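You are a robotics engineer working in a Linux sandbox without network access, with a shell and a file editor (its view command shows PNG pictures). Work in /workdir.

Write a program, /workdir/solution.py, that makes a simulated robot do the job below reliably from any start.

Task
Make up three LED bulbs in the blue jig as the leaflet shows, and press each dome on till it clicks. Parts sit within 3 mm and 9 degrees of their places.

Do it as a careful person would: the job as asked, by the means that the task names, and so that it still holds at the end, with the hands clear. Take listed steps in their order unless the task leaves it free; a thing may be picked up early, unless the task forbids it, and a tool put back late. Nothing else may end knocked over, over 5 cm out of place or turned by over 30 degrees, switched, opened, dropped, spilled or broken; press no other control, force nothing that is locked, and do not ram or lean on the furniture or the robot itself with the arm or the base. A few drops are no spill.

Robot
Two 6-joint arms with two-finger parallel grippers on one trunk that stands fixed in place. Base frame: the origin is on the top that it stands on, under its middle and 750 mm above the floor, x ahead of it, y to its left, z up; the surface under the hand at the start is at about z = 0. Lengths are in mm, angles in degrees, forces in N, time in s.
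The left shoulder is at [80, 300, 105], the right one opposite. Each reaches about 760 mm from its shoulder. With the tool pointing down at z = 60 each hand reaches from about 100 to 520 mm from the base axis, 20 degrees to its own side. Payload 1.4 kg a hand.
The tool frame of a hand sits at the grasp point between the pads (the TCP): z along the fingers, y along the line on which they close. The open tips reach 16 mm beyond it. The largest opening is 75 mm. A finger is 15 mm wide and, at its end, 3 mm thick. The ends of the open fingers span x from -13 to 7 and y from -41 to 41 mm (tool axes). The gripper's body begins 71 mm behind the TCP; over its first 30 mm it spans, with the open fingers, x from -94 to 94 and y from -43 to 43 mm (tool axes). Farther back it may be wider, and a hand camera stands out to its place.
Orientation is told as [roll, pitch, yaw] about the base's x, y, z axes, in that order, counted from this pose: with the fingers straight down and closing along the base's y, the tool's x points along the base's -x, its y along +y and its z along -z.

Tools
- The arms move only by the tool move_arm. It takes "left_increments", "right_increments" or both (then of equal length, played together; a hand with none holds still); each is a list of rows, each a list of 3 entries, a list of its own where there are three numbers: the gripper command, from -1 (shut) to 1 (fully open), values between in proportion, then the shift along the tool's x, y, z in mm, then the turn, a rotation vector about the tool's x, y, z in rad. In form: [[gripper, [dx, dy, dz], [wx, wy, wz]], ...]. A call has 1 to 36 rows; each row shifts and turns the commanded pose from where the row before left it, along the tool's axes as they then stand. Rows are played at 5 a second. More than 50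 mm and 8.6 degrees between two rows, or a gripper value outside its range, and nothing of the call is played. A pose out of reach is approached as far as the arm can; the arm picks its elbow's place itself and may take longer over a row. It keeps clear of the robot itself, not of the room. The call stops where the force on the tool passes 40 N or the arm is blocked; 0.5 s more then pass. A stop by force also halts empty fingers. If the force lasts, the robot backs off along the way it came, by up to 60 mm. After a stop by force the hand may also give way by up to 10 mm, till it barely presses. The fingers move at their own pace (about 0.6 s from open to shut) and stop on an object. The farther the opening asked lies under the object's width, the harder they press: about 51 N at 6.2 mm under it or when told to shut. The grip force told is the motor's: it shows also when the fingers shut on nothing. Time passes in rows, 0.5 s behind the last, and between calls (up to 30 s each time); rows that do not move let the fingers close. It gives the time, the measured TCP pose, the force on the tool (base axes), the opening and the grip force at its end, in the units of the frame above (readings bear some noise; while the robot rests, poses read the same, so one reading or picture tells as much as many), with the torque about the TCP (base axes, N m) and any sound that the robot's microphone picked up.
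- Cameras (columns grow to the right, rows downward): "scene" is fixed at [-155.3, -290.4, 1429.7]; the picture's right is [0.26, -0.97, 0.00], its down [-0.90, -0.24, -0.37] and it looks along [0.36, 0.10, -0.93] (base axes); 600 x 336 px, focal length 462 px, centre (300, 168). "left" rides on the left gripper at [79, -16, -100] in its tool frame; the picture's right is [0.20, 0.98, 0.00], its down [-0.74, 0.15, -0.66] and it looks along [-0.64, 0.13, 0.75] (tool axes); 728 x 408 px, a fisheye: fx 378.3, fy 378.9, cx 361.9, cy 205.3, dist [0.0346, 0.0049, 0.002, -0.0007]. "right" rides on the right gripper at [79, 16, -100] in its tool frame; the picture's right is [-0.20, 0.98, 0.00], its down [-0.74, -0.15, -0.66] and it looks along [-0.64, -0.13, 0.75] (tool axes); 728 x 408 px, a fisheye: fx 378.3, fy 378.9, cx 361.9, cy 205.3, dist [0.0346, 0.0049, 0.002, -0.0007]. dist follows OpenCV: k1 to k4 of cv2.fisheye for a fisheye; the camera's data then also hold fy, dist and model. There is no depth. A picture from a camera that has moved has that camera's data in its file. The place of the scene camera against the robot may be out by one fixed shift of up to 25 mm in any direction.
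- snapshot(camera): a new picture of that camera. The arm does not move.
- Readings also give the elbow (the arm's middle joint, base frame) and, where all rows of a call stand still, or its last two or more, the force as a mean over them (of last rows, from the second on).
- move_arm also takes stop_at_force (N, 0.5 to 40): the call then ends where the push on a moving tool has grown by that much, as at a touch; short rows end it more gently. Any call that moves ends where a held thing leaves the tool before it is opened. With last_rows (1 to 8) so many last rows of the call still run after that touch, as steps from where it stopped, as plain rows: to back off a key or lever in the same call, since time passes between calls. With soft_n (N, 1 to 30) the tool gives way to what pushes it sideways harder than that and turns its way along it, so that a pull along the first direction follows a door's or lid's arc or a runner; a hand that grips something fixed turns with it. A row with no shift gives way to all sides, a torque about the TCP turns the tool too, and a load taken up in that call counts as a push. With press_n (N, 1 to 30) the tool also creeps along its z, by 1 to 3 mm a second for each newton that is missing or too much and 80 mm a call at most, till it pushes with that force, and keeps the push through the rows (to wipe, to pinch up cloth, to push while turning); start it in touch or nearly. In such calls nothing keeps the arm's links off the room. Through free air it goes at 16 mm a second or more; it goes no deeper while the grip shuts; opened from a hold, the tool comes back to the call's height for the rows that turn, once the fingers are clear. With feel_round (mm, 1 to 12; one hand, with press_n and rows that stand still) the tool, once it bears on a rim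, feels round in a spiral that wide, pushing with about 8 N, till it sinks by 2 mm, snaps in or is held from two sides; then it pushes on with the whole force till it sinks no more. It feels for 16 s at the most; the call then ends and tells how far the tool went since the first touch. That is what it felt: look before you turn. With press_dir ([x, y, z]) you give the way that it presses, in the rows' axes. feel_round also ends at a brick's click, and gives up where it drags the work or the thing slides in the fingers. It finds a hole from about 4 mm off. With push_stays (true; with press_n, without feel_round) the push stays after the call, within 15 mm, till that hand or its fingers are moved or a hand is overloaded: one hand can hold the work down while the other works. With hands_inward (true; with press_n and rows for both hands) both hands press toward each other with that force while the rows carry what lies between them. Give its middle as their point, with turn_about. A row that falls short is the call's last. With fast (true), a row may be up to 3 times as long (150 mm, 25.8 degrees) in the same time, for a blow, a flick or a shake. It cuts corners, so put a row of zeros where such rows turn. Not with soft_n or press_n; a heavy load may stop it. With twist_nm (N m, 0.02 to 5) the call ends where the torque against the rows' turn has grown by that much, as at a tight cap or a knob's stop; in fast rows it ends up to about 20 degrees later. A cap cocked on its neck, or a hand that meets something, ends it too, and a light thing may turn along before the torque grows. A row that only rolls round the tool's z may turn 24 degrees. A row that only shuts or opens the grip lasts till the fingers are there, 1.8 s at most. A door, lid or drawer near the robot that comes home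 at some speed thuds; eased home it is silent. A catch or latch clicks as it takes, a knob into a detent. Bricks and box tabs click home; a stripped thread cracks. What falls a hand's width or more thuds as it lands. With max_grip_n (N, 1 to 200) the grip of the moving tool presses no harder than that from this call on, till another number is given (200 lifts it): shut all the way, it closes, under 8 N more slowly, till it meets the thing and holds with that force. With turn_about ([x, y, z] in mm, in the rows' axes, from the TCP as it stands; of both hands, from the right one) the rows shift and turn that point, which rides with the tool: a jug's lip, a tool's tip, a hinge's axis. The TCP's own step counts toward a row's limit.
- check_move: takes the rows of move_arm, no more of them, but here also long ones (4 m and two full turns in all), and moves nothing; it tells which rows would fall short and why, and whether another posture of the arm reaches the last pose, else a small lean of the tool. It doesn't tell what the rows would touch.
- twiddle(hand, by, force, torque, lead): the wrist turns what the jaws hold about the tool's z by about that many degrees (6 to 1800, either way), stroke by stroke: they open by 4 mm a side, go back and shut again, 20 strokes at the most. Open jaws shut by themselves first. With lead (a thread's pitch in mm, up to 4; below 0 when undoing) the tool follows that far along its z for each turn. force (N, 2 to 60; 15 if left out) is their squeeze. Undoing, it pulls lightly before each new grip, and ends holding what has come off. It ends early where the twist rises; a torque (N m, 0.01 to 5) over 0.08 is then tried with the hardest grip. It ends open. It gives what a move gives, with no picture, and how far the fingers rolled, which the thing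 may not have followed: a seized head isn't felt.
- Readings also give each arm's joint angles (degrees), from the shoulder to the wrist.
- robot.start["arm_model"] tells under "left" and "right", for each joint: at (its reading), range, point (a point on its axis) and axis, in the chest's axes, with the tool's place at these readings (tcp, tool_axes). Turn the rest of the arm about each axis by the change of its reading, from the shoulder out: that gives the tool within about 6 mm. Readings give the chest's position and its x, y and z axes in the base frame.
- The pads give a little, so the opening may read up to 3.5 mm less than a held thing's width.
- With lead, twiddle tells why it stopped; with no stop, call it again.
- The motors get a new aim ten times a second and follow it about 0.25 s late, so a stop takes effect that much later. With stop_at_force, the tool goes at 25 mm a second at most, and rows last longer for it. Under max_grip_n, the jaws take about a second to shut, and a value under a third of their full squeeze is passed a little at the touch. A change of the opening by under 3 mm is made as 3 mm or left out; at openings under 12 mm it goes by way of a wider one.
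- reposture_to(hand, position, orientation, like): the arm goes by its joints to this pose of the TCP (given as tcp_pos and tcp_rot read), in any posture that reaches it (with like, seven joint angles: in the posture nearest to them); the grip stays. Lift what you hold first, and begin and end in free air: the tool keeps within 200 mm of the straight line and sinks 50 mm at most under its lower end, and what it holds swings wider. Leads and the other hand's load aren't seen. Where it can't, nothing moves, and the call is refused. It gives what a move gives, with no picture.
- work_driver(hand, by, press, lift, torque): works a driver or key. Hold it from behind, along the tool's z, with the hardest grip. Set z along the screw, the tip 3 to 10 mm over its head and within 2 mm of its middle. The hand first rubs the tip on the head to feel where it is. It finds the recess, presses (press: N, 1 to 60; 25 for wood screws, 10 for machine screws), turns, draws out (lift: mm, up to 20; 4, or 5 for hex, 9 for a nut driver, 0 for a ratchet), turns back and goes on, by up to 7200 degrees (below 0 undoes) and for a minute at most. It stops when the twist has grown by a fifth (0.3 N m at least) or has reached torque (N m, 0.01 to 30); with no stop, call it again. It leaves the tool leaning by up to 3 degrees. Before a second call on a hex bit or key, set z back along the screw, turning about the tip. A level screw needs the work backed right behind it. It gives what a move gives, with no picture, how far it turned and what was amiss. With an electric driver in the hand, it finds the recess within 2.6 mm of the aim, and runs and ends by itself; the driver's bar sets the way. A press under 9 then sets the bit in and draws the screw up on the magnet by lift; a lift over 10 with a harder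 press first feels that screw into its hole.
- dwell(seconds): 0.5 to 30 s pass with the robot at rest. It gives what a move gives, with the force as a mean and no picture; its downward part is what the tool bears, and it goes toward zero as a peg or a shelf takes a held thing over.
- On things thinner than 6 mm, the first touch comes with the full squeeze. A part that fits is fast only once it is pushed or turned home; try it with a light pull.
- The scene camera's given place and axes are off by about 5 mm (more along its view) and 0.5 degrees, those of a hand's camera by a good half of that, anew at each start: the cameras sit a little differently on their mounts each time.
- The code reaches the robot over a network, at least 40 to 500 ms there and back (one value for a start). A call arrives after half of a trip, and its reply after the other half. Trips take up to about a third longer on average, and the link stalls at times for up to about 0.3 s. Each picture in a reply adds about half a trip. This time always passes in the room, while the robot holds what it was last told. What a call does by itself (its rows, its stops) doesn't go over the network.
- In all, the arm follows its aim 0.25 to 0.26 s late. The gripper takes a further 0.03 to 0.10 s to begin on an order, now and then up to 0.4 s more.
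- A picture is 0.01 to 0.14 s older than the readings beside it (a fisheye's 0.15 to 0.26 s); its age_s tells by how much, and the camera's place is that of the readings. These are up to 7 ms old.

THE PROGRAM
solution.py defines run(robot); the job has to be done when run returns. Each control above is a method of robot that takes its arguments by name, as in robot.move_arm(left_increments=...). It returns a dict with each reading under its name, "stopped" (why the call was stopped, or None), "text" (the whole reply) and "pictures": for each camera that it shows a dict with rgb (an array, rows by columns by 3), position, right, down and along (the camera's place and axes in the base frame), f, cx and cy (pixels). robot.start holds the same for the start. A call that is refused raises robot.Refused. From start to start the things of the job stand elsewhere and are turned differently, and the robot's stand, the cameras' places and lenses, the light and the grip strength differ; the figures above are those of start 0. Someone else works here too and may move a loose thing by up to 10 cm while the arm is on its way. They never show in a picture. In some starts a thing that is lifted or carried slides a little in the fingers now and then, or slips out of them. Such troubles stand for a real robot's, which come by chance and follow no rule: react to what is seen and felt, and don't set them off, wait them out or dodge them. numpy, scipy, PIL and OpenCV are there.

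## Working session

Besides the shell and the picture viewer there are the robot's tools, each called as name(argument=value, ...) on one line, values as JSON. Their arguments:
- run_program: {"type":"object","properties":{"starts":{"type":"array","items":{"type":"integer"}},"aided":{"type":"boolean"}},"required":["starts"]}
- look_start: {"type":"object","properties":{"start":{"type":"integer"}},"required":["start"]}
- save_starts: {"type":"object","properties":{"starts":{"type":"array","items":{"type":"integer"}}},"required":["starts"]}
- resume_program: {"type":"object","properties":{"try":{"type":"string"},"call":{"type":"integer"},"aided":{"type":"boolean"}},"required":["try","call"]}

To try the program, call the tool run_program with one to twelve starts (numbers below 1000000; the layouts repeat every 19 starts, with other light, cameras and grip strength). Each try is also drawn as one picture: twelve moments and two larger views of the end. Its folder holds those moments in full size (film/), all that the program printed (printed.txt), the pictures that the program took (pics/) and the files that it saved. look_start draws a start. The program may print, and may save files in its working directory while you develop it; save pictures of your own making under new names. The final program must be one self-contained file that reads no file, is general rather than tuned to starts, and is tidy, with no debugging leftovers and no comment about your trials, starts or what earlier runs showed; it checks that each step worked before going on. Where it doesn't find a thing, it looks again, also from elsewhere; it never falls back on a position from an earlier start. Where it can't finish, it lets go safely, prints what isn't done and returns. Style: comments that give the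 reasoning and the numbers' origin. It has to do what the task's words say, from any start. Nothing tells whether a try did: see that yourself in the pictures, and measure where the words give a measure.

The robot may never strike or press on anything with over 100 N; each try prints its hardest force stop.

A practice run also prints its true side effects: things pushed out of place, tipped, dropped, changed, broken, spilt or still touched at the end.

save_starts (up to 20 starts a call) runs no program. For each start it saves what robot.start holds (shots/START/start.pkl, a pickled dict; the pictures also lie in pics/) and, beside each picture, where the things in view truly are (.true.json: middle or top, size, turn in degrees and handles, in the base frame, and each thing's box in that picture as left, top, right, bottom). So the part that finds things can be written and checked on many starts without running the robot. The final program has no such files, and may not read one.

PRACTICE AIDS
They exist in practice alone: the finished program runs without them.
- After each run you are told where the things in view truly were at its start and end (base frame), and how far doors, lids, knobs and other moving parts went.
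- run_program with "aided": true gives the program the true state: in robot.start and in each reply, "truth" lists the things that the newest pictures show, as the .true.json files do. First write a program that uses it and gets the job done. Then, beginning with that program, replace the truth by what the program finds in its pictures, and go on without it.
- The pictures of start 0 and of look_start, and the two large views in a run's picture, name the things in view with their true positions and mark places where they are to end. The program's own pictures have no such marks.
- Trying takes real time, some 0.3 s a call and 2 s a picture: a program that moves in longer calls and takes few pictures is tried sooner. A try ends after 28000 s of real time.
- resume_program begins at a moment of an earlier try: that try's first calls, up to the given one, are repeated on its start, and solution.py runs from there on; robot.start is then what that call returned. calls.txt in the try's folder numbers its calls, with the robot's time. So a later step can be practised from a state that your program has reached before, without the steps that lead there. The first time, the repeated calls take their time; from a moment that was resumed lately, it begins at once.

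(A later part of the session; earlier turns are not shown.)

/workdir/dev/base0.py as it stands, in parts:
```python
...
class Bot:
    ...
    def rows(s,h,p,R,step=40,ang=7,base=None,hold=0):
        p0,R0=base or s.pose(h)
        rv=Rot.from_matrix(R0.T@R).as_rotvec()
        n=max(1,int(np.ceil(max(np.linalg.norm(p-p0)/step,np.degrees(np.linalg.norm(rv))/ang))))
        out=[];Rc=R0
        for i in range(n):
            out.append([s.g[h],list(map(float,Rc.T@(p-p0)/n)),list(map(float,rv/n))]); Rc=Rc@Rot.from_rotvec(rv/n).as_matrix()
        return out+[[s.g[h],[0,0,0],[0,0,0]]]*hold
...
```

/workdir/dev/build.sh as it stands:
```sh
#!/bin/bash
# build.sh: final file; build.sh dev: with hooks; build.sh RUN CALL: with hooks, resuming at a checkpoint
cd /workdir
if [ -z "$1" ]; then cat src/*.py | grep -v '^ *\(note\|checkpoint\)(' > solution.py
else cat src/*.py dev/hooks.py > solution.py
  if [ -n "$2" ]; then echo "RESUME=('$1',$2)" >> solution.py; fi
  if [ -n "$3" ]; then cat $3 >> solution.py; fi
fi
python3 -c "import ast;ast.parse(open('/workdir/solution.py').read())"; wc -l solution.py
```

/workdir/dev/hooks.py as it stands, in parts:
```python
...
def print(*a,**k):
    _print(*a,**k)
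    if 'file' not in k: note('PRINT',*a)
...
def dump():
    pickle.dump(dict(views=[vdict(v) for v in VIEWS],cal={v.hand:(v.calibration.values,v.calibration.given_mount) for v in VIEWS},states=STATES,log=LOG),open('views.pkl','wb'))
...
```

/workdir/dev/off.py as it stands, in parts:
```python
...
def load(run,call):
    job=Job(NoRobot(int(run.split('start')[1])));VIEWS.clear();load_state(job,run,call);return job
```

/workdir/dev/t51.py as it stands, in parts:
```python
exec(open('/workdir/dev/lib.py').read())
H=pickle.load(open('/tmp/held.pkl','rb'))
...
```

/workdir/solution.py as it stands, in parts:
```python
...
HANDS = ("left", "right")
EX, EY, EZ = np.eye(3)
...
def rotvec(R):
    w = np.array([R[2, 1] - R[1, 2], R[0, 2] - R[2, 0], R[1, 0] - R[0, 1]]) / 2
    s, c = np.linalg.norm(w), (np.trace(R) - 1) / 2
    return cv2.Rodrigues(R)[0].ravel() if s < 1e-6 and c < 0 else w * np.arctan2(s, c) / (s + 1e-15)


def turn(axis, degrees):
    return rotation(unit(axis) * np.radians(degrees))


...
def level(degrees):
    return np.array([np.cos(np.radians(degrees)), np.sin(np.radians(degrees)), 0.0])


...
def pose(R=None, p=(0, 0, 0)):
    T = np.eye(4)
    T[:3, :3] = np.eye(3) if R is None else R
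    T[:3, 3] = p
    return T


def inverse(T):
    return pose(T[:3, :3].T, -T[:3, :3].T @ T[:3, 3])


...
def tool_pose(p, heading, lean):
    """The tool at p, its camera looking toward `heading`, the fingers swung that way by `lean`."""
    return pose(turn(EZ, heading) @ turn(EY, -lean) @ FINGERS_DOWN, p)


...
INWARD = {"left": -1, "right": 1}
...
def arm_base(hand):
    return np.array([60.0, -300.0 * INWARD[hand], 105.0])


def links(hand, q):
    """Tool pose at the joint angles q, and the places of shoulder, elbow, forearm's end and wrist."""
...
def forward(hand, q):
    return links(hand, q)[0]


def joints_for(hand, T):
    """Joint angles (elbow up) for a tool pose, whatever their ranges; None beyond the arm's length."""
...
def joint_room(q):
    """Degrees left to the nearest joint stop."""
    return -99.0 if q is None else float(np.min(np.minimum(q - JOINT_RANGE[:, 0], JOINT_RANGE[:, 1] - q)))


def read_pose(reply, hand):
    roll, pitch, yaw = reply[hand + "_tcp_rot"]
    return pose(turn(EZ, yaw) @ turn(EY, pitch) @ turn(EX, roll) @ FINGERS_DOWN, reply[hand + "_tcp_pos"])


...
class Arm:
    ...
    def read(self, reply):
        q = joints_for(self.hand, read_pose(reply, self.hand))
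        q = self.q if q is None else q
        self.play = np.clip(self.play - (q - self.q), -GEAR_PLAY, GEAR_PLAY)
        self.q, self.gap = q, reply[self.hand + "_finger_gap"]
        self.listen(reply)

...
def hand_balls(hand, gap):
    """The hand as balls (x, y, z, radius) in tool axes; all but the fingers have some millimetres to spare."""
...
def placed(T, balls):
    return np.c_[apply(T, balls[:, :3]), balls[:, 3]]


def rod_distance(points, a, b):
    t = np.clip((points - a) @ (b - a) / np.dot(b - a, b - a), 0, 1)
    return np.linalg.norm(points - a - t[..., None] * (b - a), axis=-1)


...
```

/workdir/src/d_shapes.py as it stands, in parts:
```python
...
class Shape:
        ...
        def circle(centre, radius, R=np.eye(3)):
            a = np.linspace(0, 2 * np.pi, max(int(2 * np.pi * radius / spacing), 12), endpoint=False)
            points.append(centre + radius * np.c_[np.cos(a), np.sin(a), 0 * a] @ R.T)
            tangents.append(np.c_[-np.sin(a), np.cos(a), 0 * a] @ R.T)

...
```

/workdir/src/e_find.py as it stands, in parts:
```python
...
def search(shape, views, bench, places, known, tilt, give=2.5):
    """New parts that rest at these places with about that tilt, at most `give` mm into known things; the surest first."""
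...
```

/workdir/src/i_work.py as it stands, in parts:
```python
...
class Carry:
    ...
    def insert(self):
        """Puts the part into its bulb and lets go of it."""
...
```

View /workdir/runs/046_start108/film/08_474s.png

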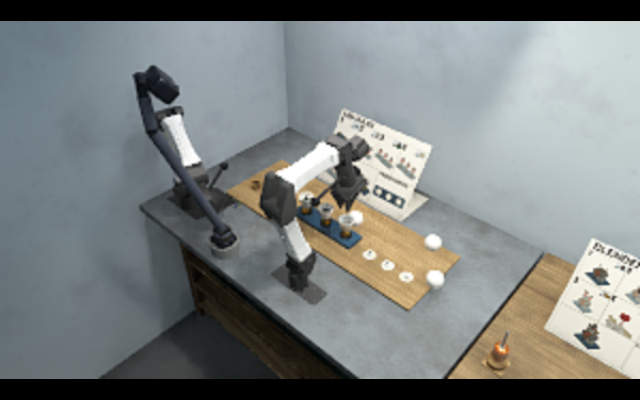

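View /workdir/runs/046_start108/pics/242_left.png

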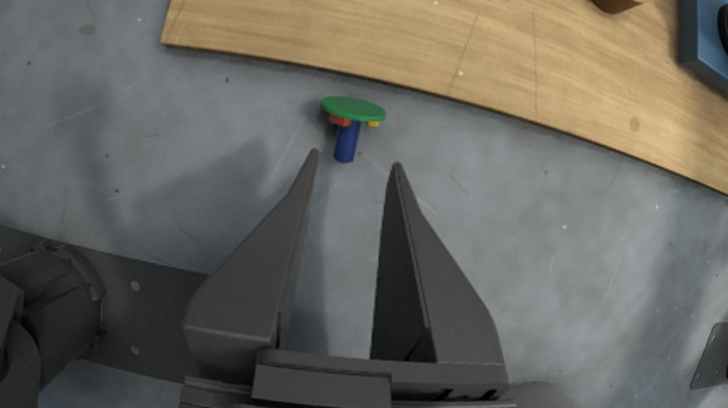

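```bash
cd /workdir && cat dev/hooks.py | head -150; grep -l "robot's body" runs/*/printed.txt runs/*/log.txt 2>/dev/null; grep -c "out of reach, appro" runs/04*/printed.txt runs/03*/printed.txt | grep -v ":0"
```

```text
# ---- development hooks
import pickle,os,time,traceback
np.set_printoptions(precision=2,suppress=True,linewidth=200)
NOW=[0];VIEWS=[];LOG=[];CALLS=[0];OUT=open('log.txt','w');TRUTH=[None];JOB=[None];RESUME=None
def note(*a): print('[%d v%d]'%(CALLS[0],len(VIEWS)-1),*[round(float(x),2) if isinstance(x,(float,np.floating)) else x for x in a],file=OUT,flush=True)
_print=print
def print(*a,**k):
    _print(*a,**k)
    if 'file' not in k: note('PRINT',*a)
_look=Arm.look
def _l(self,*a,**k):
    v=_look(self,*a,**k);v.index=len(VIEWS);v.marks=[];v.truth=TRUTH[0];v.call=CALLS[0];VIEWS.append(v)
    for o in VIEWS[:-30]: o._steepness=o._edge_map=None;o._masks={}
    return v
Arm.look=_l
_fit=fit
def fit(thing,views,*a,**k):
    _fit(thing,views,*a,**k)
    if len(views)==1 and hasattr(views[0],'marks'): views[0].marks.append((thing.shape.name,thing.T.copy()))
class Counted:
    def __init__(s,r):
        s._r=r;s.start=r.start;s.Refused=r.Refused
        if len(r.start.get('pictures',{}))<3: s.start=dict(r.start,pictures=pickle.load(open('/workdir/shots/0/start.pkl','rb'))['pictures'])
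    def __getattr__(s,n):
        f=getattr(s._r,n)
        def g(**k):
            CALLS[0]+=1;r=f(**k);s.last=r;NOW[0]=r.get('time');TRUTH[0]=r.get('truth')
            for key in r:
                if not key.startswith(('left_','right_','chest')) and 'joints allow' not in key and key not in('taken','time','stopped','text','pictures','truth','head pan, tilt'): note('KEY',key,r[key])
            if r.get('stopped'): note('STOPPED',r['stopped'])
            return r
        return g
def vdict(v): return dict(rgb=cv2.imencode('.png',v.rgb)[1],hand=v.hand,q=v.q,gap=v.gap,nudge=v.nudge,T=v.T,focal=v.focal,centre=v.centre,dist=v.dist,marks=v.marks,truth=v.truth,call=v.call)
STATES={}
def dump():
    pickle.dump(dict(views=[vdict(v) for v in VIEWS],cal={v.hand:(v.calibration.values,v.calibration.given_mount) for v in VIEWS},states=STATES,log=LOG),open('views.pkl','wb'))
SHAPES={s.name:s for s in (*PARTS,HOLDER,CUP,PEDESTAL)}
def checkpoint(job):
    sc=job.scene
    if sc.bench is None: return
    th=lambda t:None if t is None else dict(t.__dict__,shape=t.shape.name,views=[v.index for v in t.views])
    if 'grain' not in STATES: STATES['grain']=(sc.grain.detail,sc.grain.weight,sc.grain.corner)
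    STATES[CALLS[0]]=pickle.dumps(dict(vain={k.name:v for k,v in job.vain_searches.items()},n=len(VIEWS),holders=[th(t) for t in sc.bench.holders],loose=[th(t) for t in sc.loose],bulbs=[[th(t) for t in b] for b in sc.bulbs],views=[v.index for v in sc.views],
        rest={k:v for k,v in sc.__dict__.items() if k not in('arms','loose','bulbs','views','grain','bench')},
        arms=[dict({k:v for k,v in a.__dict__.items() if k not in('robot','partner','calibration','held','reply')},held=th(a.held)) for a in sc.arms]))
    note('CHECKPOINT',CALLS[0],'cpu %.0f'%time.process_time(),'sim',NOW[0])
def load_state(job,run,call):
    D=pickle.load(open('/workdir/runs/%s/views.pkl'%run,'rb'));S=pickle.loads(D['states'][call]);sc=job.scene;cal={}
    for a in sc.arms:
        v,a.calibration.given_mount=D['cal'][a.hand];a.calibration.set(v);cal[a.hand]=a.calibration
    for i,d in enumerate(D['views'][:S['n']]):
        v=View(dict(rgb=cv2.imdecode(d['rgb'],1),f=d['focal'][0],fy=d['focal'][1],cx=d['centre'][0],cy=d['centre'][1],dist=d['dist']),cal[d['hand']],d['q'],d['gap']);v.nudge=d['nudge'];v.place();v.index=i;v.marks=d['marks'];v.truth=d['truth'];v.call=d['call'];VIEWS.append(v)
    def th(d):
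        if d is None: return None
        t=Thing(SHAPES[d['shape']],d['T']);t.__dict__.update({k:v for k,v in d.items() if k!='shape'});t.views=[VIEWS[i] for i in t.views];return t
    CALLS[0]=call;sc.grain=Grain(*D['states']['grain']);sc.bench=Bench([th(t) for t in S['holders']]);sc.loose=[th(t) for t in S['loose']];sc.bulbs=[[h]+[th(t) for t in b if t['shape']!='holder'] for h,b in zip(sc.bench.holders,S['bulbs'])]
    sc.views=[VIEWS[i] for i in S['views']];sc.__dict__.update(S['rest'])
    for a,d in zip(sc.arms,S['arms']): d['held']=th(d['held']);a.__dict__.update(d)
    job.vain_searches.update({SHAPES[k]:v for k,v in S.get('vain',{}).items()})
def rd(a): r=a.reply;return np.array(r[a.hand+'_contact_force'])
def run(robot):
    job=Job(Counted(robot))
    if RESUME: load_state(job,*RESUME)
    try: job.work()
    except Exception:
        note('CRASH',traceback.format_exc());raise
    finally: dump()
runs/046_start108/printed.txt
runs/034_start32/log.txt
runs/037_start51/log.txt
runs/037_start60/log.txt
runs/040_start70/log.txt
runs/040_start70/printed.txt:2
runs/046_start108/printed.txt:1
runs/034_start32/printed.txt:13
runs/037_start51/printed.txt:2
runs/037_start60/printed.txt:2
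```

```bash
cd /workdir && for r in 037_start51 037_start60 040_start70; do echo == $r; grep -n -B12 -A3 "robot's body" runs/$r/log.txt | cut -c1-260 | head -48; done; echo
```

```text
== 037_start51
93-[184 v44] held [-0.88 -0.11  0.17  0.06 -0.62 -0.01] [0.99 0.85 0.86 0.41 0.85 0.86 0.3  0.34 0.29 0.19]
94-[184 v44]   nest [-0.34 -0.17] [0.6]
95-[185 v44]     reach [ 0.24  0.63  1.25 -0.07 -0.04  0.41] 1.41 [-0.08 -0.02  0.13 -0.1  -0.01  0.09]
96-[186 v44]   push 0 7 [-0.17  0.44 26.12  0.12 -0.05 -0.05]
97-[187 v44]   push 0 7 [ 0.64 -0.44 19.8   0.23 -0.14 -0.04]
98-[188 v44]   push 0 7 [-0.02 -0.85 11.74  0.14  0.16  0.05]
99-[189 v44]   push 0 7 [-0.23 -0.37  4.03  0.24  0.16 -0.04]
100-[190 v44]   push 0 7 [ 0.01 -0.41  1.11  0.14 -0.14  0.05]
101-[195 v45] inspect driver board 0.6 0.84 0.76
102-[195 v45] CHECKPOINT 195 cpu 47 sim None
103-[195 v45] PLAN driver board left 17.64 lean 80 h 18.0 [170.9  152.36   9.69] 115.49 -> [428.83 -83.39  22.03] 40.0
104-[198 v46] take driver board left 80 [170.9  152.36   9.69] 115.49 [-0.2   0.34  0.1  -0.32 -1.57  0.7 ] 0.79
105:[199 v46] KEY left hand out of reach, approached as far as the arm can row 2 (row 2: the arm would meet the robot's body; short by 6.0 mm and 1.0 degrees)
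106-[199 v46] PRINT Setback: left hand out of reach, approached as far as the arm can
107-[202 v46] PLAN driver board left 26.39 lean 80 h 18.0 [170.9  152.36   9.69] 115.49 -> [ 430.88 -132.51   22.03] 40.0
108-[204 v47] take driver board left 80 [170.9  152.36   9.69] 115.49 [-0.13  0.38  0.03 -0.38 -1.35  0.82] 0.74
109:[205 v47] KEY left hand out of reach, approached as far as the arm can row 2 (row 2: the arm would meet the robot's body; short by 10.0 mm and 1.0 degrees)
110-[205 v47] PRINT Setback: left hand out of reach, approached as far as the arm can
111-[208 v47] PLAN driver board right 9.76 lean -100 h 18.0 [170.9  152.36   9.69] 115.49 -> [239.68  70.14  27.09] 113.0
112-[211 v48] take driver board right -100 [170.9  152.36   9.69] 115.49 [-1.38  0.04 -0.31 -0.18  0.35  0.36] 0.29
== 037_start60
145-[263 v56]   push 0 7 [-0.    0.49  1.43  0.18 -0.27 -0.08]
146-[265 v56]   press 5 [-0.16  0.2  -0.02  0.06  0.04  0.07] False
147-[266 v56]   press 8 [-0.25  0.03 -0.47 -0.01  0.13  0.06] False
148-[267 v56]   press 11 [-0.36  0.09 -0.68 -0.01  0.22  0.07] False
149-[268 v56]   press 14 [-0.45  0.11 -1.26 -0.05  0.41  0.01] False
150-[269 v56]   press 17 [-1.02 -0.06 -1.96 -0.14  0.7   0.01] False
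151-[270 v56] KEY heard snap
152-[270 v56]   press 20 [-1.6  -0.23 -4.17 -0.32  1.27 -0.02] True
153-[275 v57] inspect dome 0.72 0.51 0.52
154-[275 v57] CHECKPOINT 275 cpu 53 sim None
155-[275 v57] PLAN dome right 31.12 lean -40 h 16.0 [ 175.43 -259.2    35.4 ] 1.47 -> [ 388.8  -184.71   12.  ] 0.0
156-[277 v58] take dome right -40 [ 175.43 -259.2    35.4 ] 1.47 [ 0.    0.26  0.05  0.01  0.   -0.  ] 0.86
157:[278 v58] KEY right hand out of reach, approached as far as the arm can row 8 (row 8: the arm would meet the robot's body; short by 3.0 mm and 0.0 degrees)
158-[278 v58] PRINT Setback: right hand out of reach, approached as far as the arm can
159-[281 v58] PLAN dome right 39.16 lean -40 h 16.0 [ 175.43 -259.2    35.4 ] 1.47 -> [ 388.27 -134.71   12.  ] 0.0
160-[283 v59] take dome right -40 [ 175.43 -259.2    35.4 ] 1.47 [-0.03  0.12 -0.13  0.    0.   -0.  ] 0.87
161:[284 v59] KEY right hand out of reach, approached as far as the arm can row 8 (row 8: the arm would meet the robot's body; short by 4.0 mm and 1.0 degrees)
162-[284 v59] PRINT Setback: right hand out of reach, approached as far as the arm can
163-[292 v61] confirm dome 0.67 [ 174.61 -258.75   36.35] 8.23
164-[292 v61] PRINT Setback: no dome within reach
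== 040_start70
91-[201 v54] held [-0.77 -0.58  0.03  0.15 -0.85 -0.02] [1.01 0.87 0.87 0.87 0.87 0.87 0.27 0.3  0.38 0.24]
92-[201 v54]   nest [-0.55  0.41] [0.67]
93-[202 v54]     reach [ 1.54 -0.34  2.14  0.15 -0.54 -0.08] 2.71 [ 0.06  0.08  0.12  0.02 -0.02  0.03]
94-[203 v54]     reach [ 0.46  0.43 -1.4   0.06  0.16  0.03] 1.53 [ 0.01 -0.13 -0.05  0.11  0.07  0.02]
95-[204 v54]   push 0 7 [-0.7  -0.29 22.75  0.23 -0.1  -0.05]
96-[205 v54]   push 0 7 [-0.79 -0.22 16.24  0.23 -0.1  -0.05]
97-[206 v54]   push 0 7 [-0.72 -0.71  8.27  0.11 -0.03  0.03]
98-[207 v54]   push 0 7 [-0.79 -0.88  0.35  0.24 -0.1  -0.15]
99-[212 v55] inspect driver board 0.67 1.11 0.85
100-[212 v55] CHECKPOINT 212 cpu 57 sim None
101-[212 v55] PLAN driver board left 17.97 lean 80 h 18.0 [170.97 152.15   9.58] 115.56 -> [428.74 -83.68  22.03] 40.0
102-[215 v56] take driver board left 80 [170.97 152.15   9.58] 115.56 [ 0.04  0.34  0.05 -0.3  -1.16  0.67] 0.78
103:[216 v56] KEY left hand out of reach, approached as far as the arm can row 2 (row 2: the arm would meet the robot's body; short by 6.0 mm and 1.0 degrees)
104-[216 v56] PRINT Setback: left hand out of reach, approached as far as the arm can
105-[219 v56] PLAN driver board left 26.66 lean 80 h 18.0 [170.97 152.15   9.58] 115.56 -> [228.82 -33.36  22.03] 40.0
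106:[220 v56] KEY left hand out of reach, approached as far as the arm can row 5 (row 5: the arm would meet the robot's body; short by 3.0 mm and 0.0 degrees)
107-[220 v56] PRINT Setback: left hand out of reach, approached as far as the arm can
108-[223 v56] PLAN driver board left 42.88 lean -80 h 0.6 [170.97 152.15   9.58] 115.56 -> [397.51 -83.62  22.03] 40.0
109-[223 v56] PRINT Setback: no free way
```

```bash
cd /workdir && ls src dev old && grep -n "note(" src/*.py | cut -c1-220 && dev/build.sh dev
```

```text
dev:
ba.py
ba2.py
base0.py
base1.py
brief.py
build.sh
cam.py
cover.py
crop.py
e1.py
e2.py
e3.py
e30.py
e31.py
e4.py
e40.py
e41.py
e42.py
e5.py
e6.py
e7.py
e8.py
e9.py
errfit.py
fake.py
hooks.py
jigstrip.py
kin.py
kin0.py
lib.py
lint.py
mont.py
off.py
plot.py
prof.py
show.py
sub.py
t1.py
t10.py
t11.py
t12.py
t13.py
t14.py
t15.py
t16.py
t17.py
t18.py
t2.py
t3.py
t30.py
t31.py
t32.py
t33.py
t34.py
t35.py
t36.py
t37.py
t38.py
t39.py
t4.py
t40.py
t41.py
t42.py
t43.py
t44.py
t45.py
t46.py
t47.py
t48.py
t49.py
t5.py
t50.py
t51.py
t6.py
t7.py
t8.py
t9.py

old:
src_025
v037
v042
v044_src
v045

src:
a_geometry.py
b_camera.py
c_calibrate.py
d_shapes.py
e_find.py
f_arm.py
g_plan.py
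h_job.py
i_work.py
src/f_arm.py:107:            note("    reach", nudge_from(T, self.tool), miss, self.command - self.q)
src/h_job.py:107:        note("calibrated", *[arm.calibration.values for arm in self.arms])
src/h_job.py:117:        note("found", *["%s %s t%d %.2f" % (part.shape.name[:2], part.middle.round(), part.tilt, part.sure) for part in self.loose])
src/h_job.py:124:        note("confirm", part.shape.name, sure, seen.middle, seen.tilt)
src/h_job.py:138:        note("spot", shape.name, near, *["%s t%d %.2f" % (part.middle.round(), part.tilt, part.sure) for part in found])
src/h_job.py:168:            note("inspect", shape.name, sure, off, part.tilt)
src/h_job.py:179:            note("pins", wrap(bearing(housing.T[:3, 0]) + degrees, 180), lead)
src/i_work.py:45:        note("take", self.shape.name, arm.hand, self.plan.grasp.lean, part.middle, part.tilt, nudge_from(part.T, seen.T), sure)
src/i_work.py:54:        note("gap", arm.gap, self.plan.grasp.width, nudge_from(T, arm.tool))
src/i_work.py:81:        note("held", nudge_from(arm.held.T, inverse(arm.tool) @ part.T), np.array([pair[0] for pair in rated]))
src/i_work.py:98:            note("  dip", nudge_from(T, self.part().T))
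src/i_work.py:115:                note("  push", k, len(twists), nudge_from(home, self.part().T))
src/i_work.py:161:        note("  nest", nest.T[:2, 3] - home[:2, 3], np.array(support(nest, [view], [self.part()])))
src/i_work.py:176:                note("  press", force, nudge_from(start, arm.tool), arm.clicked)
src/i_work.py:298:        note("PLAN", shape.name, plan.arm.hand, plan.cost, "lean", plan.grasp.lean, "h", plan.grasp.height, plan.part.middle, plan.part.tilt, "->", plan.part_at[:3, 3], angle(plan.part_at[:3, 2], EZ))
1950 solution.py
```

```bash
cd /workdir && cat > dev/e50.py <<'EOF'

def terms(hand, q, gap):
    """Gaps of the nominal hand to own base, mast, own upper arm."""
    T, (shoulder, elbow, fore, wrist) = links(hand, q)
    balls = placed(T, hand_balls(hand, gap))
    p, r = balls[:, :3], balls[:, 3]
    return (np.min(rod_distance(p, arm_base(hand) * [1, 1, 0], arm_base(hand)) - 70 - r),
            np.min(np.linalg.norm(p[:, :2], axis=1) - 60 - r),
            np.min(rod_distance(p, shoulder, elbow) - 48 - r))

def run(robot):
    rng = np.random.default_rng(1); data = []
    for hand in HANDS:
        T0 = read_pose(robot.start, hand); q0 = joints_for(hand, T0); n = 0
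        while n < 350:
            a, rad = rng.uniform(-100, 110), rng.uniform(70, 300)
            p = arm_base(hand) * [1, 1, 0] + rad * level(INWARD[hand] * a) + rng.uniform(10, 160) * EZ
            T = tool_pose(p, rng.uniform(0, 360), rng.uniform(-60, 60)) 
            T = T @ pose(turn(EX, rng.uniform(-20, 20)))
            q = joints_for(hand, T)
            if joint_room(q) < 3 or not -30 < min(terms(hand, q, 75)) < 35: continue
            n += 1
            qs = [q0 + t * (q - q0) for t in np.r_[np.linspace(0, 0.7, 8)[1:], np.linspace(0.7, 1, 29)[1:]]]
            gap = rng.choice([26, 50, 75]); rows = []; at = T0
            for k in qs:
                G = forward(hand, k); step = inverse(at) @ G; at = G
                rows.append([2 * gap / 75 - 1, step[:3, 3].tolist(), rotvec(step[:3, :3]).tolist()])
            try: r = robot.check_move(**{hand + '_increments': rows}); text = r['text']
            except robot.Refused as e: text = 'REFUSED ' + str(e); r = {}
            if n < 5: print(hand, terms(hand, q, gap), list(r), text)
            data.append((hand, np.array(qs), gap, text))
    pickle.dump(data, open('probe.pkl', 'wb'))
EOF
cat src/*.py dev/hooks.py dev/e50.py > solution.py; python3 -c "import ast;ast.parse(open('/workdir/solution.py').read())"
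```

```text
(no output)
```

run_program(starts=[13], aided=true)

```text
start 13: the program ran to its end; ended at 132 s after 700 calls; force stops 0; side effects: none; picture: runs/047_start13/film.png
truly, at the start (base frame, mm): bulb housing middle [392.0, 87.0, 45.0], turned 99.0 degrees; green driver board middle [444.0, -162.0, 26.0], turned -61.0 degrees; yellow-dotted lamp plate middle [304.0, -400.0, 26.0], turned -90.0 degrees; bulb housing middle [478.0, 119.0, 45.0], turned 169.0 degrees; green driver board middle [177.0, 152.0, 9.0], turned 122.0 degrees; yellow-dotted lamp plate middle [304.0, -475.0, 26.0], turned -90.0 degrees; bulb housing middle [278.0, 133.0, 45.0], turned 75.0 degrees; green driver board middle [461.0, 203.0, 26.0], turned -145.0 degrees; yellow-dotted lamp plate middle [304.0, -550.0, 26.0], turned -90.0 degrees; opal dome middle [409.0, -251.0, 35.0], turned -52.0 degrees; opal dome middle [350.0, -627.0, 35.0], turned 175.0 degrees; opal dome middle [489.0, -531.0, 35.0], turned 111.0 degrees; bulb job board middle [359.0, -190.0, 19.0], turned -90.0 degrees; blue bulb jig middle [314.0, -190.0, 35.0], turned -90.0 degrees; bulb leaflet middle [628.0, -158.0, 133.0], turned -90.0 degrees; fan job board middle [244.0, -190.0, -187.0], turned -90.0 degrees
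truly, at the end (base frame, mm): bulb housing middle [392.0, 87.0, 45.0], turned 99.0 degrees; green driver board middle [444.0, -162.0, 26.0], turned -61.0 degrees; yellow-dotted lamp plate middle [304.0, -400.0, 26.0], turned -90.0 degrees; bulb housing middle [478.0, 119.0, 45.0], turned 169.0 degrees; green driver board middle [177.0, 152.0, 9.0], turned 122.0 degrees; yellow-dotted lamp plate middle [304.0, -475.0, 26.0], turned -90.0 degrees; bulb housing middle [278.0, 133.0, 45.0], turned 75.0 degrees; green driver board middle [461.0, 203.0, 26.0], turned -145.0 degrees; yellow-dotted lamp plate middle [304.0, -550.0, 26.0], turned -90.0 degrees; opal dome middle [409.0, -251.0, 35.0], turned -52.0 degrees; opal dome middle [350.0, -627.0, 35.0], turned 175.0 degrees; opal dome middle [489.0, -531.0, 35.0], turned 111.0 degrees; bulb job board middle [359.0, -190.0, 19.0], turned -90.0 degrees; blue bulb jig middle [314.0, -190.0, 35.0], turned -90.0 degrees; bulb leaflet middle [628.0, -158.0, 133.0], turned -90.0 degrees; fan job board middle [244.0, -190.0, -187.0], turned -90.0 degrees
left (np.float64(41.912928312013236), np.float64(21.01852667838969), np.float64(45.379666542581816)) ['stopped', 'text', 'every row is in reach', 'truth', 'pictures'] every row is in reach
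left (np.float64(22.134716750020075), np.float64(55.648560409581705), np.float64(25.20647907048894)) ['stopped', 'text', 'every row is in reach', 'truth', 'pictures'] every row is in reach
left (np.float64(-24.438699549278425), np.float64(218.40708236539842), np.float64(-11.732615687081633)) ['stopped', 'text', 'left hand would fall short', 'truth', 'pictures'] left hand would fall short: row 30, 31, 32, 33, 34, 35 (row 30: the arm would meet the robot's body; short by 5.0 mm and 2.0 degrees; no clear posture reaches the last pose from here; it does with the tool turned by [-22.0, 19.0, 9.0] degrees about the base axes)
left (np.float64(24.52524861806951), np.float64(283.50736188101865), np.float64(21.892345881826245)) ['stopped', 'text', 'every row is in reach', 'truth', 'pictures'] every row is in reach
right (np.float64(38.1269229890284), np.float64(-11.261791659614715), np.float64(40.13493060331986)) ['stopped', 'text', 'every row is in reach', 'truth', 'pictures'] every row is in reach
right (np.float64(-5.219246475381894), np.float64(283.61204539870215), np.float64(1.3961242133210305)) ['stopped', 'text', 'every row is in reach', 'truth', 'pictures'] every row is in reach
right (np.float64(13.576279187269947), np.float64(115.10596223766032), np.float64(15.70258656999215)) ['stopped', 'text', 'every row is in reach', 'truth', 'pictures'] every row is in reach
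right (np.float64(-13.830166483364678), np.float64(294.46469380957006), np.float64(-24.103883550935414)) ['stopped', 'text', 'right hand would fall short', 'truth', 'pictures'] right hand would fall short: row 28, 29, 30, 31, 32, 33, 34, 35 (row 28: the arm would meet the robot's body; short by 4.0 mm and 1.0 degrees; no clear posture reaches the last pose from here; it does with the tool turned by [9.0, -11.0, -6.0] degrees about the base axes)
```

```bash
cd /workdir && cat > dev/t52.py <<'EOF'
import sys, pickle, re, numpy as np
sys.path.insert(0, '/workdir/old/v045'); from solution import *
np.set_printoptions(precision=1, suppress=True, linewidth=200)
def terms(hand, q, gap):
    T, (shoulder, elbow, fore, wrist) = links(hand, q)
    balls = placed(T, hand_balls(hand, gap)); p, r = balls[:, :3], balls[:, 3]
    out = []
    for d in (rod_distance(p, arm_base(hand) * [1, 1, 0], arm_base(hand)) - 70 - r, np.linalg.norm(p[:, :2], axis=1) - 60 - r, rod_distance(p, shoulder, elbow) - 48 - r):
        k = np.argmin(d); out.append((d[k], k, p[k]))
    return out
D = pickle.load(open('/workdir/runs/047_start13/probe.pkl', 'rb'))
from collections import Counter
print(Counter(re.sub(r'[-\d.,\[\]]+', '', t.split('(')[-1].split(';')[0]) for *_, t in D))
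bad, good = [], []
for hand, qs, gap, text in D:
    m = re.search(r"\(row (\d+): the arm would meet the robot's body; short by ([\d.]+)", text)
    if m: bad.append((hand, qs[int(m[1]) - 1], gap, float(m[2]), int(m[1])))
    elif 'every row' in text: good.append((hand, qs[-1], gap))
print(len(bad), len(good))
B = [(min(t[0] for t in terms(h, q, g)), h, q, g, s, n) for h, q, g, s, n in bad]
B.sort(key=lambda b: -b[0])
for v, h, q, g, s, n in B[:40]:
    t = terms(h, q, g)
    print('%.0f' % v, h, q, g, s, n, [(round(a), int(k)) for a, k, p in t], min(t, key=lambda x: x[0])[2] - arm_base(h) * [1, 1, 0])
print(np.percentile([b[0] for b in B], [5, 25, 50, 75, 90, 95, 100]))
G = [min(t[0] for t in terms(h, q, g)) for h, q, g in good]
print(np.percentile(G, [0, 5, 25, 50, 75]))
EOF
python3 dev/t52.py
```

```text
Counter({'every row is in reach': 500, "row : the arm would meet the robot's body": 200})
200 500
53 left [-85.8  -4.2 129.3  74.2  76.2 -89.3] 50 3.0 22 [(53, 220), (363, 220), (54, 216)] [-16.6 140.5 123.2]
49 right [-106.3   19.8  126.2   71.4   73.1   24. ] 26 6.0 13 [(52, 11), (363, 220), (49, 227)] [  39.7 -158.   167.4]
42 right [ 32.3  25.2 128.5  73.   66.8  23.5] 26 4.0 21 [(42, 220), (117, 227), (44, 220)] [98.9 88.1 82.6]
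41 left [-90.5  17.5 130.7  65.3  73.2  22.5] 26 3.0 15 [(45, 223), (358, 9), (41, 227)] [ 78.5 123.9 153.1]
39 left [-124.     1.   150.8   44.6   43.    58.7] 26 5.0 31 [(39, 215), (346, 207), (51, 223)] [-15.8 128.   50. ]
34 right [-94.2  -5.4 139.9  54.4  80.9  45.2] 75 4.0 33 [(34, 203), (350, 203), (39, 220)] [  18.3 -102.8   68.2]
33 left [-93.1   6.7 124.4  80.6  74.4  19.1] 50 4.0 23 [(34, 9), (349, 9), (33, 227)] [ 66.  118.2 218.5]
32 right [ 85.5 -25.1 149.1  49.2 104.6 -96. ] 75 5.0 24 [(32, 207), (36, 204), (37, 207)] [  2.6 122.   80.6]
32 right [ 36.9   7.9 138.3  61.9  67.6  48.6] 26 4.0 22 [(32, 220), (66, 227), (37, 220)] [ 62.2 104.8  88.9]
31 right [-79.7  -5.7 132.9  65.9  90.6  40.9] 75 4.0 17 [(31, 203), (341, 227), (34, 203)] [ 18.4 -99.8 102.9]
31 right [-85.2  30.5 117.9  82.8  75.1  16. ] 75 3.0 24 [(31, 11), (347, 11), (36, 227)] [ 31.  -96.2  42.2]
31 left [-101.1  -31.9  152.6   47.2   70.    82.8] 50 5.0 25 [(31, 215), (338, 226), (35, 215)] [ 11.5 120.   89.8]
30 left [-92.6  15.8 136.8  65.7  58.2  35.4] 26 2.0 23 [(30, 223), (345, 223), (35, 223)] [ 41.4 113.1  87.6]
30 right [-35.    6.5 132.9  70.1 103.5 -39.5] 26 4.0 20 [(30, 223), (332, 223), (31, 223)] [ 83.  -86.6 109.2]
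30 left [ 27.5  25.4 129.6  73.   61.8  22.2] 75 4.0 26 [(30, 9), (103, 11), (40, 201)] [ 30.9 -94.6  31.5]
29 right [ 46.    0.2 137.4  65.   73.5  64.4] 75 4.0 34 [(39, 216), (29, 227), (42, 216)] [ 10.3 208.  159.5]
28 left [-87.6 -12.9 149.6  49.7  62.1  62.2] 26 4.0 32 [(28, 219), (336, 223), (36, 219)] [ 54.6 104.9  78.6]
25 right [-127.9    3.8  142.8   59.8   49.1   35.3] 50 3.0 35 [(25, 220), (337, 220), (31, 220)] [ -14.6 -114.4   94.3]
25 left [-100.9  -13.   140.    68.4   53.7 -100.5] 75 4.0 33 [(25, 220), (337, 220), (28, 220)] [-12.9 114.4  94.1]
25 left [ 84.6 -10.8 137.8  59.6 100.1  65.4] 50 4.0 30 [(36, 223), (25, 220), (38, 223)] [ -27.  -200.3   87.1]
24 left [-83.3 -16.8 133.1  74.  100.5  72.2] 50 6.0 27 [(24, 223), (334, 223), (27, 223)] [ 31.1 103.4 143.1]
24 left [  85.   -10.   134.1   72.5   84.3 -101.2] 75 4.0 26 [(35, 159), (24, 207), (38, 159)] [ -34.8 -198.8  112.2]
23 left [-61.1 -23.4 144.3  59.2 101.1 -69.2] 50 4.0 33 [(23, 216), (338, 220), (26, 216)] [ 25.4 109.9 110.1]
23 right [ 99.3 -18.1 139.4  64.9 116.9  95.7] 26 3.0 20 [(34, 216), (23, 223), (36, 216)] [-32.4 201.   97.7]
22 left [-62.7 -31.2 148.6  58.2 130.3 100.6] 50 4.0 34 [(22, 219), (338, 219), (25, 219)] [ 20.  110.5 100.6]
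22 right [ 25.8   6.  148.7  52.8  50.   58. ] 50 4.0 34 [(22, 208), (84, 9), (38, 216)] [80.5 77.3 35.9]
21 right [ 78.7  17.  132.8  77.6 116.3 -35. ] 75 3.0 34 [(21, 25), (36, 226), (24, 223)] [74.  53.4 54.6]
20 left [-66.9 -21.  138.9  66.6 106.8  80.6] 50 5.0 19 [(20, 223), (331, 223), (23, 223)] [ 56.1  93.9 118.1]
20 right [-68.9 -10.7 134.8  73.2  91.1  65. ] 26 5.0 25 [(20, 220), (325, 220), (23, 220)] [ 62.5 -85.8 133.7]
20 right [-98.8   7.7 123.2  80.   72.7  10.9] 50 4.0 28 [(41, 11), (344, 227), (20, 227)] [  38.5 -119.5  217.3]
19 right [-69.3   3.8 132.6  68.9  80.4  18.5] 50 5.0 21 [(23, 11), (306, 227), (19, 227)] [ 94.4 -61.1 175.3]
18 right [-80.6 -14.5 153.   52.3  49.   61.6] 50 3.0 32 [(18, 212), (315, 220), (28, 216)] [ 66.6 -84.9  74.4]
17 right [ 50.1 -17.5 137.1  66.1  81.9  43.6] 50 4.0 23 [(17, 220), (78, 227), (20, 220)] [ 51.1  91.1 129.6]
17 left [ 45.4 -22.  138.1  73.6  58.  -99.6] 75 4.0 23 [(17, 220), (88, 207), (19, 220)] [ 73.6 -76.2 120.5]
17 right [ 75.7  20.  125.   70.6  79.7  33.2] 75 6.0 33 [(35, 11), (17, 219), (57, 203)] [-12.3 216.   60.8]
16 right [-61.  -16.4 146.   59.6  83.9  77.6] 75 5.0 35 [(16, 216), (311, 220), (19, 212)] [ 75.2 -74.1  92.9]
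15 right [ 81.7 -23.  138.   67.2 107.4  68.5] 26 4.0 32 [(15, 220), (53, 223), (17, 220)] [ 11.3 101.3 128.2]
14 right [ 90.9 -24.8 135.7  68.9  82.9 -48.6] 26 3.0 35 [(14, 223), (17, 204), (18, 223)] [ -1.3  96.4 145.3]
14 left [-47.8 -25.3 141.9  63.8  99.8 -62.3] 26 4.0 19 [(14, 220), (327, 220), (19, 220)] [ 31.3  97.  126.4]
13 right [-61.4 -21.  141.6  59.9  98.5 -43.1] 50 4.0 30 [(13, 223), (305, 227), (15, 223)] [ 31.1 -97.6 113.5]
[-42.5 -15.9  -2.8   7.9  24.5  31.1  52.6]
[-29.9 -22.5  -4.6   8.6  21.5]
```

```bash
cd /workdir && cat > dev/t53.py <<'EOF'
import sys, pickle, re, numpy as np
sys.path.insert(0, '/workdir/old/v045'); from solution import *
np.set_printoptions(precision=0, suppress=True, linewidth=200)
def load(*runs):
    bad, good = [], []
    for run in runs:
        for hand, qs, gap, text in pickle.load(open('/workdir/runs/%s/probe.pkl' % run, 'rb')):
            m = re.search(r"\(row (\d+): the arm would meet the robot's body; short by ([\d.]+)", text)
            if m:
                n = int(m[1]); bad.append((hand, qs[n - 1], gap)); good += [(hand, q, gap) for q in qs[max(n - 8, 0):max(n - 3, 0)]]
            elif 'every row' in text: good += [(hand, q, gap) for q in qs[[-1, -4, -8, -14, -20]]]
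    return bad, good
def feats(hand, q, gap):
    T, (shoulder, elbow, fore, wrist) = links(hand, q)
    balls = placed(T, hand_balls(hand, gap))
    extra = np.c_[np.array([fore, (fore + wrist) / 2, wrist]), np.zeros(3)]
    balls = np.r_[balls, extra]
    p, r = balls[:, :3], balls[:, 3]
    groups = dict(fing=slice(0, 204), carr=slice(204, 224), mot=slice(224, 227), cam=slice(227, 230), wrist=slice(230, 233))
    prim = dict(base=rod_distance(p, arm_base(hand) * [1, 1, 0], arm_base(hand)), mast=np.linalg.norm(p[:, :2], axis=1), up=rod_distance(p, shoulder, elbow), fore=rod_distance(p, elbow, fore))
    return {g + '-' + k: np.min((d - r)[s]) for g, s in groups.items() for k, d in prim.items() if (g, k) != ('wrist', 'fore')}
if __name__ == '__main__':
    bad, good = load('047_start13')
    names = list(feats(*bad[0])); B = np.array([list(feats(*b).values()) for b in bad]); G = np.array([list(feats(*g).values()) for g in good])
    th = G.min(0)
    for n, t, b, p in zip(names, th, B.T, np.percentile(G, 1, axis=0)): print('%-12s min good %5.0f  1%% %5.0f  bad below: %d  below+8: %d' % (n, t, p, (b < t).sum(), (b < t + 8).sum()))
    ex = (B - th).min(1)
    print(np.percentile(ex, [50, 75, 90, 100]))
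    for k in np.argsort(-ex)[:25]:
        o = np.argsort(B[k] - th)[:3]
        print(bad[k][0], bad[k][1], bad[k][2], [(names[i], round(B[k, i] - th[i])) for i in o])
EOF
python3 dev/t53.py
```

```text
fing-base    min good    51  1%    70  bad below: 0  below+8: 1
fing-mast    min good    20  1%    51  bad below: 0  below+8: 1
fing-up      min good    33  1%    54  bad below: 0  below+8: 1
fing-fore    min good   153  1%   160  bad below: 0  below+8: 3
carr-base    min good    41  1%    58  bad below: 0  below+8: 3
carr-mast    min good    -0  1%    36  bad below: 0  below+8: 3
carr-up      min good    26  1%    44  bad below: 0  below+8: 3
carr-fore    min good   113  1%   119  bad below: 0  below+8: 3
mot-base     min good    58  1%    88  bad below: 1  below+8: 1
mot-mast     min good    12  1%    36  bad below: 4  below+8: 9
mot-up       min good    40  1%    72  bad below: 1  below+8: 1
mot-fore     min good    35  1%    36  bad below: 0  below+8: 200
cam-base     min good    40  1%    53  bad below: 0  below+8: 3
cam-mast     min good    17  1%    52  bad below: 0  below+8: 0
cam-up       min good    20  1%    31  bad below: 1  below+8: 5
cam-fore     min good    38  1%    47  bad below: 0  below+8: 1
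wrist-base   min good    96  1%   135  bad below: 1  below+8: 1
wrist-mast   min good    35  1%    63  bad below: 6  below+8: 8
wrist-up     min good    78  1%   119  bad below: 1  below+8: 1
[1. 1. 1. 1.]
left [  3. -42. 153.  57.  90. 113.] 26 [('mot-fore', 1), ('carr-up', 18), ('carr-base', 22)]
left [ 93.  -6. 132.  72.  91. -81.] 50 [('mot-fore', 1), ('carr-fore', 35), ('fing-fore', 36)]
right [-80.  -6. 133.  66.  91.  41.] 75 [('mot-fore', 1), ('carr-fore', 35), ('fing-fore', 39)]
left [ 93.  -5. 131.  63.  91. -74.] 75 [('mot-fore', 1), ('fing-mast', 26), ('carr-mast', 35)]
right [-69. -11. 135.  73.  91.  65.] 26 [('mot-fore', 1), ('carr-fore', 35), ('fing-fore', 35)]
right [-43. -34. 144.  64.  91. -59.] 75 [('mot-fore', 1), ('fing-base', 21), ('fing-up', 22)]
right [-74. -45. 150.  60.  89.  87.] 75 [('mot-fore', 1), ('carr-up', 23), ('carr-base', 28)]
right [ 97.   4. 128.  67.  91. -22.] 50 [('mot-fore', 1), ('wrist-mast', 14), ('mot-mast', 21)]
right [-98. -23. 136.  72.  89.  31.] 75 [('mot-fore', 1), ('fing-up', 20), ('fing-base', 22)]
right [ 83.   1. 129.  56.  88. -11.] 50 [('mot-fore', 1), ('fing-mast', 33), ('carr-mast', 35)]
right [-46. -18. 137.  69.  93. -58.] 75 [('mot-fore', 1), ('fing-up', 31), ('fing-base', 31)]
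right [-59.  10. 133.  70.  93. -31.] 50 [('mot-fore', 1), ('fing-base', 29), ('carr-fore', 35)]
left [ 52. -40. 146.  63.  93.  77.] 26 [('mot-fore', 1), ('carr-up', 28), ('carr-base', 32)]
left [ 72. -10. 138.  66.  94.  99.] 50 [('mot-fore', 1), ('cam-mast', 22), ('carr-fore', 35)]
left [-89. -13. 132.  70.  94.  22.] 50 [('mot-fore', 1), ('carr-fore', 35), ('fing-fore', 36)]
right [ 14. -32. 151.  59.  94. -76.] 50 [('mot-fore', 1), ('carr-up', 22), ('carr-base', 25)]
left [ 38. -35. 150.  55.  85.  48.] 50 [('mot-fore', 1), ('carr-up', 18), ('carr-base', 22)]
right [ -9. -24. 144.  66.  85.  63.] 26 [('mot-fore', 1), ('carr-up', 26), ('carr-base', 29)]
left [ 49. -39. 141.  71.  95.  76.] 26 [('mot-fore', 1), ('carr-up', 28), ('carr-base', 30)]
right [-25. -20. 136.  75.  95. -35.] 26 [('mot-fore', 1), ('carr-up', 26), ('fing-up', 28)]
left [-87.  29. 125.  77.  87.  -1.] 26 [('mot-fore', 1), ('cam-up', 19), ('fing-base', 29)]
left [-48. -44. 136.  76.  95.  66.] 75 [('mot-fore', 1), ('fing-base', 15), ('fing-up', 16)]
left [ 96. -36. 155.  22.  95.  -4.] 26 [('mot-fore', 1), ('cam-base', 19), ('cam-up', 29)]
left [  85.  -10.  134.   73.   84. -101.] 75 [('mot-fore', 1), ('carr-fore', 35), ('fing-fore', 37)]
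right [-61. -16. 146.  60.  84.  78.] 75 [('mot-fore', 1), ('carr-fore', 35), ('fing-fore', 38)]
```

```bash
cd /workdir && cat > dev/t54.py <<'EOF'
import sys; sys.path.insert(0, '/workdir/dev')
from t53 import *
D = pickle.load(open('/workdir/runs/047_start13/probe.pkl', 'rb'))
bad, good = [], []
for hand, qs, gap, text in D:
    m = re.search(r"\(row (\d+): the arm would meet the robot's body; short by ([\d.]+)", text)
    if m: bad.append((hand, qs[int(m[1]) - 1], gap))
    else: good += [(hand, q, gap) for q in qs[[-1]]]
im = np.full((900, 1500, 3), 255, np.uint8)
def panel(k, fx, fy, xr, yr, name):
    x0, y0 = 500 * (k % 3), 450 * (k // 3)
    cv2.rectangle(im, (x0, y0), (x0 + 499, y0 + 449), (0, 0, 0)); cv2.putText(im, name + ' x%s y%s' % (xr, yr), (x0 + 5, y0 + 15), 0, 0.45, (0, 0, 0))
    for S, c in ((good, (0, 170, 0)), (bad, (0, 0, 255))):
        for s in S:
            f = feats(*s)
            cv2.circle(im, (int(x0 + 500 * (fx(s[1], f) - xr[0]) / (xr[1] - xr[0])), int(y0 + 450 - 450 * (fy(s[1], f) - yr[0]) / (yr[1] - yr[0]))), 2, c, -1)
panel(0, lambda q, f: q[2], lambda q, f: q[3], (80, 180), (-10, 90), 'q3 q4')
panel(1, lambda q, f: q[2] + q[3], lambda q, f: q[4], (140, 240), (20, 160), 'q3+q4 q5')
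panel(2, lambda q, f: q[2] + q[3], lambda q, f: f['carr-up'], (140, 240), (0, 150), 'q3+q4 carr-up')
panel(3, lambda q, f: f['mot-up'], lambda q, f: f['carr-up'], (0, 200), (0, 200), 'mot-up carr-up')
panel(4, lambda q, f: f['wrist-up'], lambda q, f: f['wrist-mast'], (50, 300), (0, 400), 'wrist-up wrist-mast')
panel(5, lambda q, f: f['cam-up'], lambda q, f: f['fing-up'], (0, 200), (0, 200), 'cam-up fing-up')
cv2.imwrite('/tmp/p.png', im)
EOF
python3 dev/t54.py
```

```text
(no output)
```

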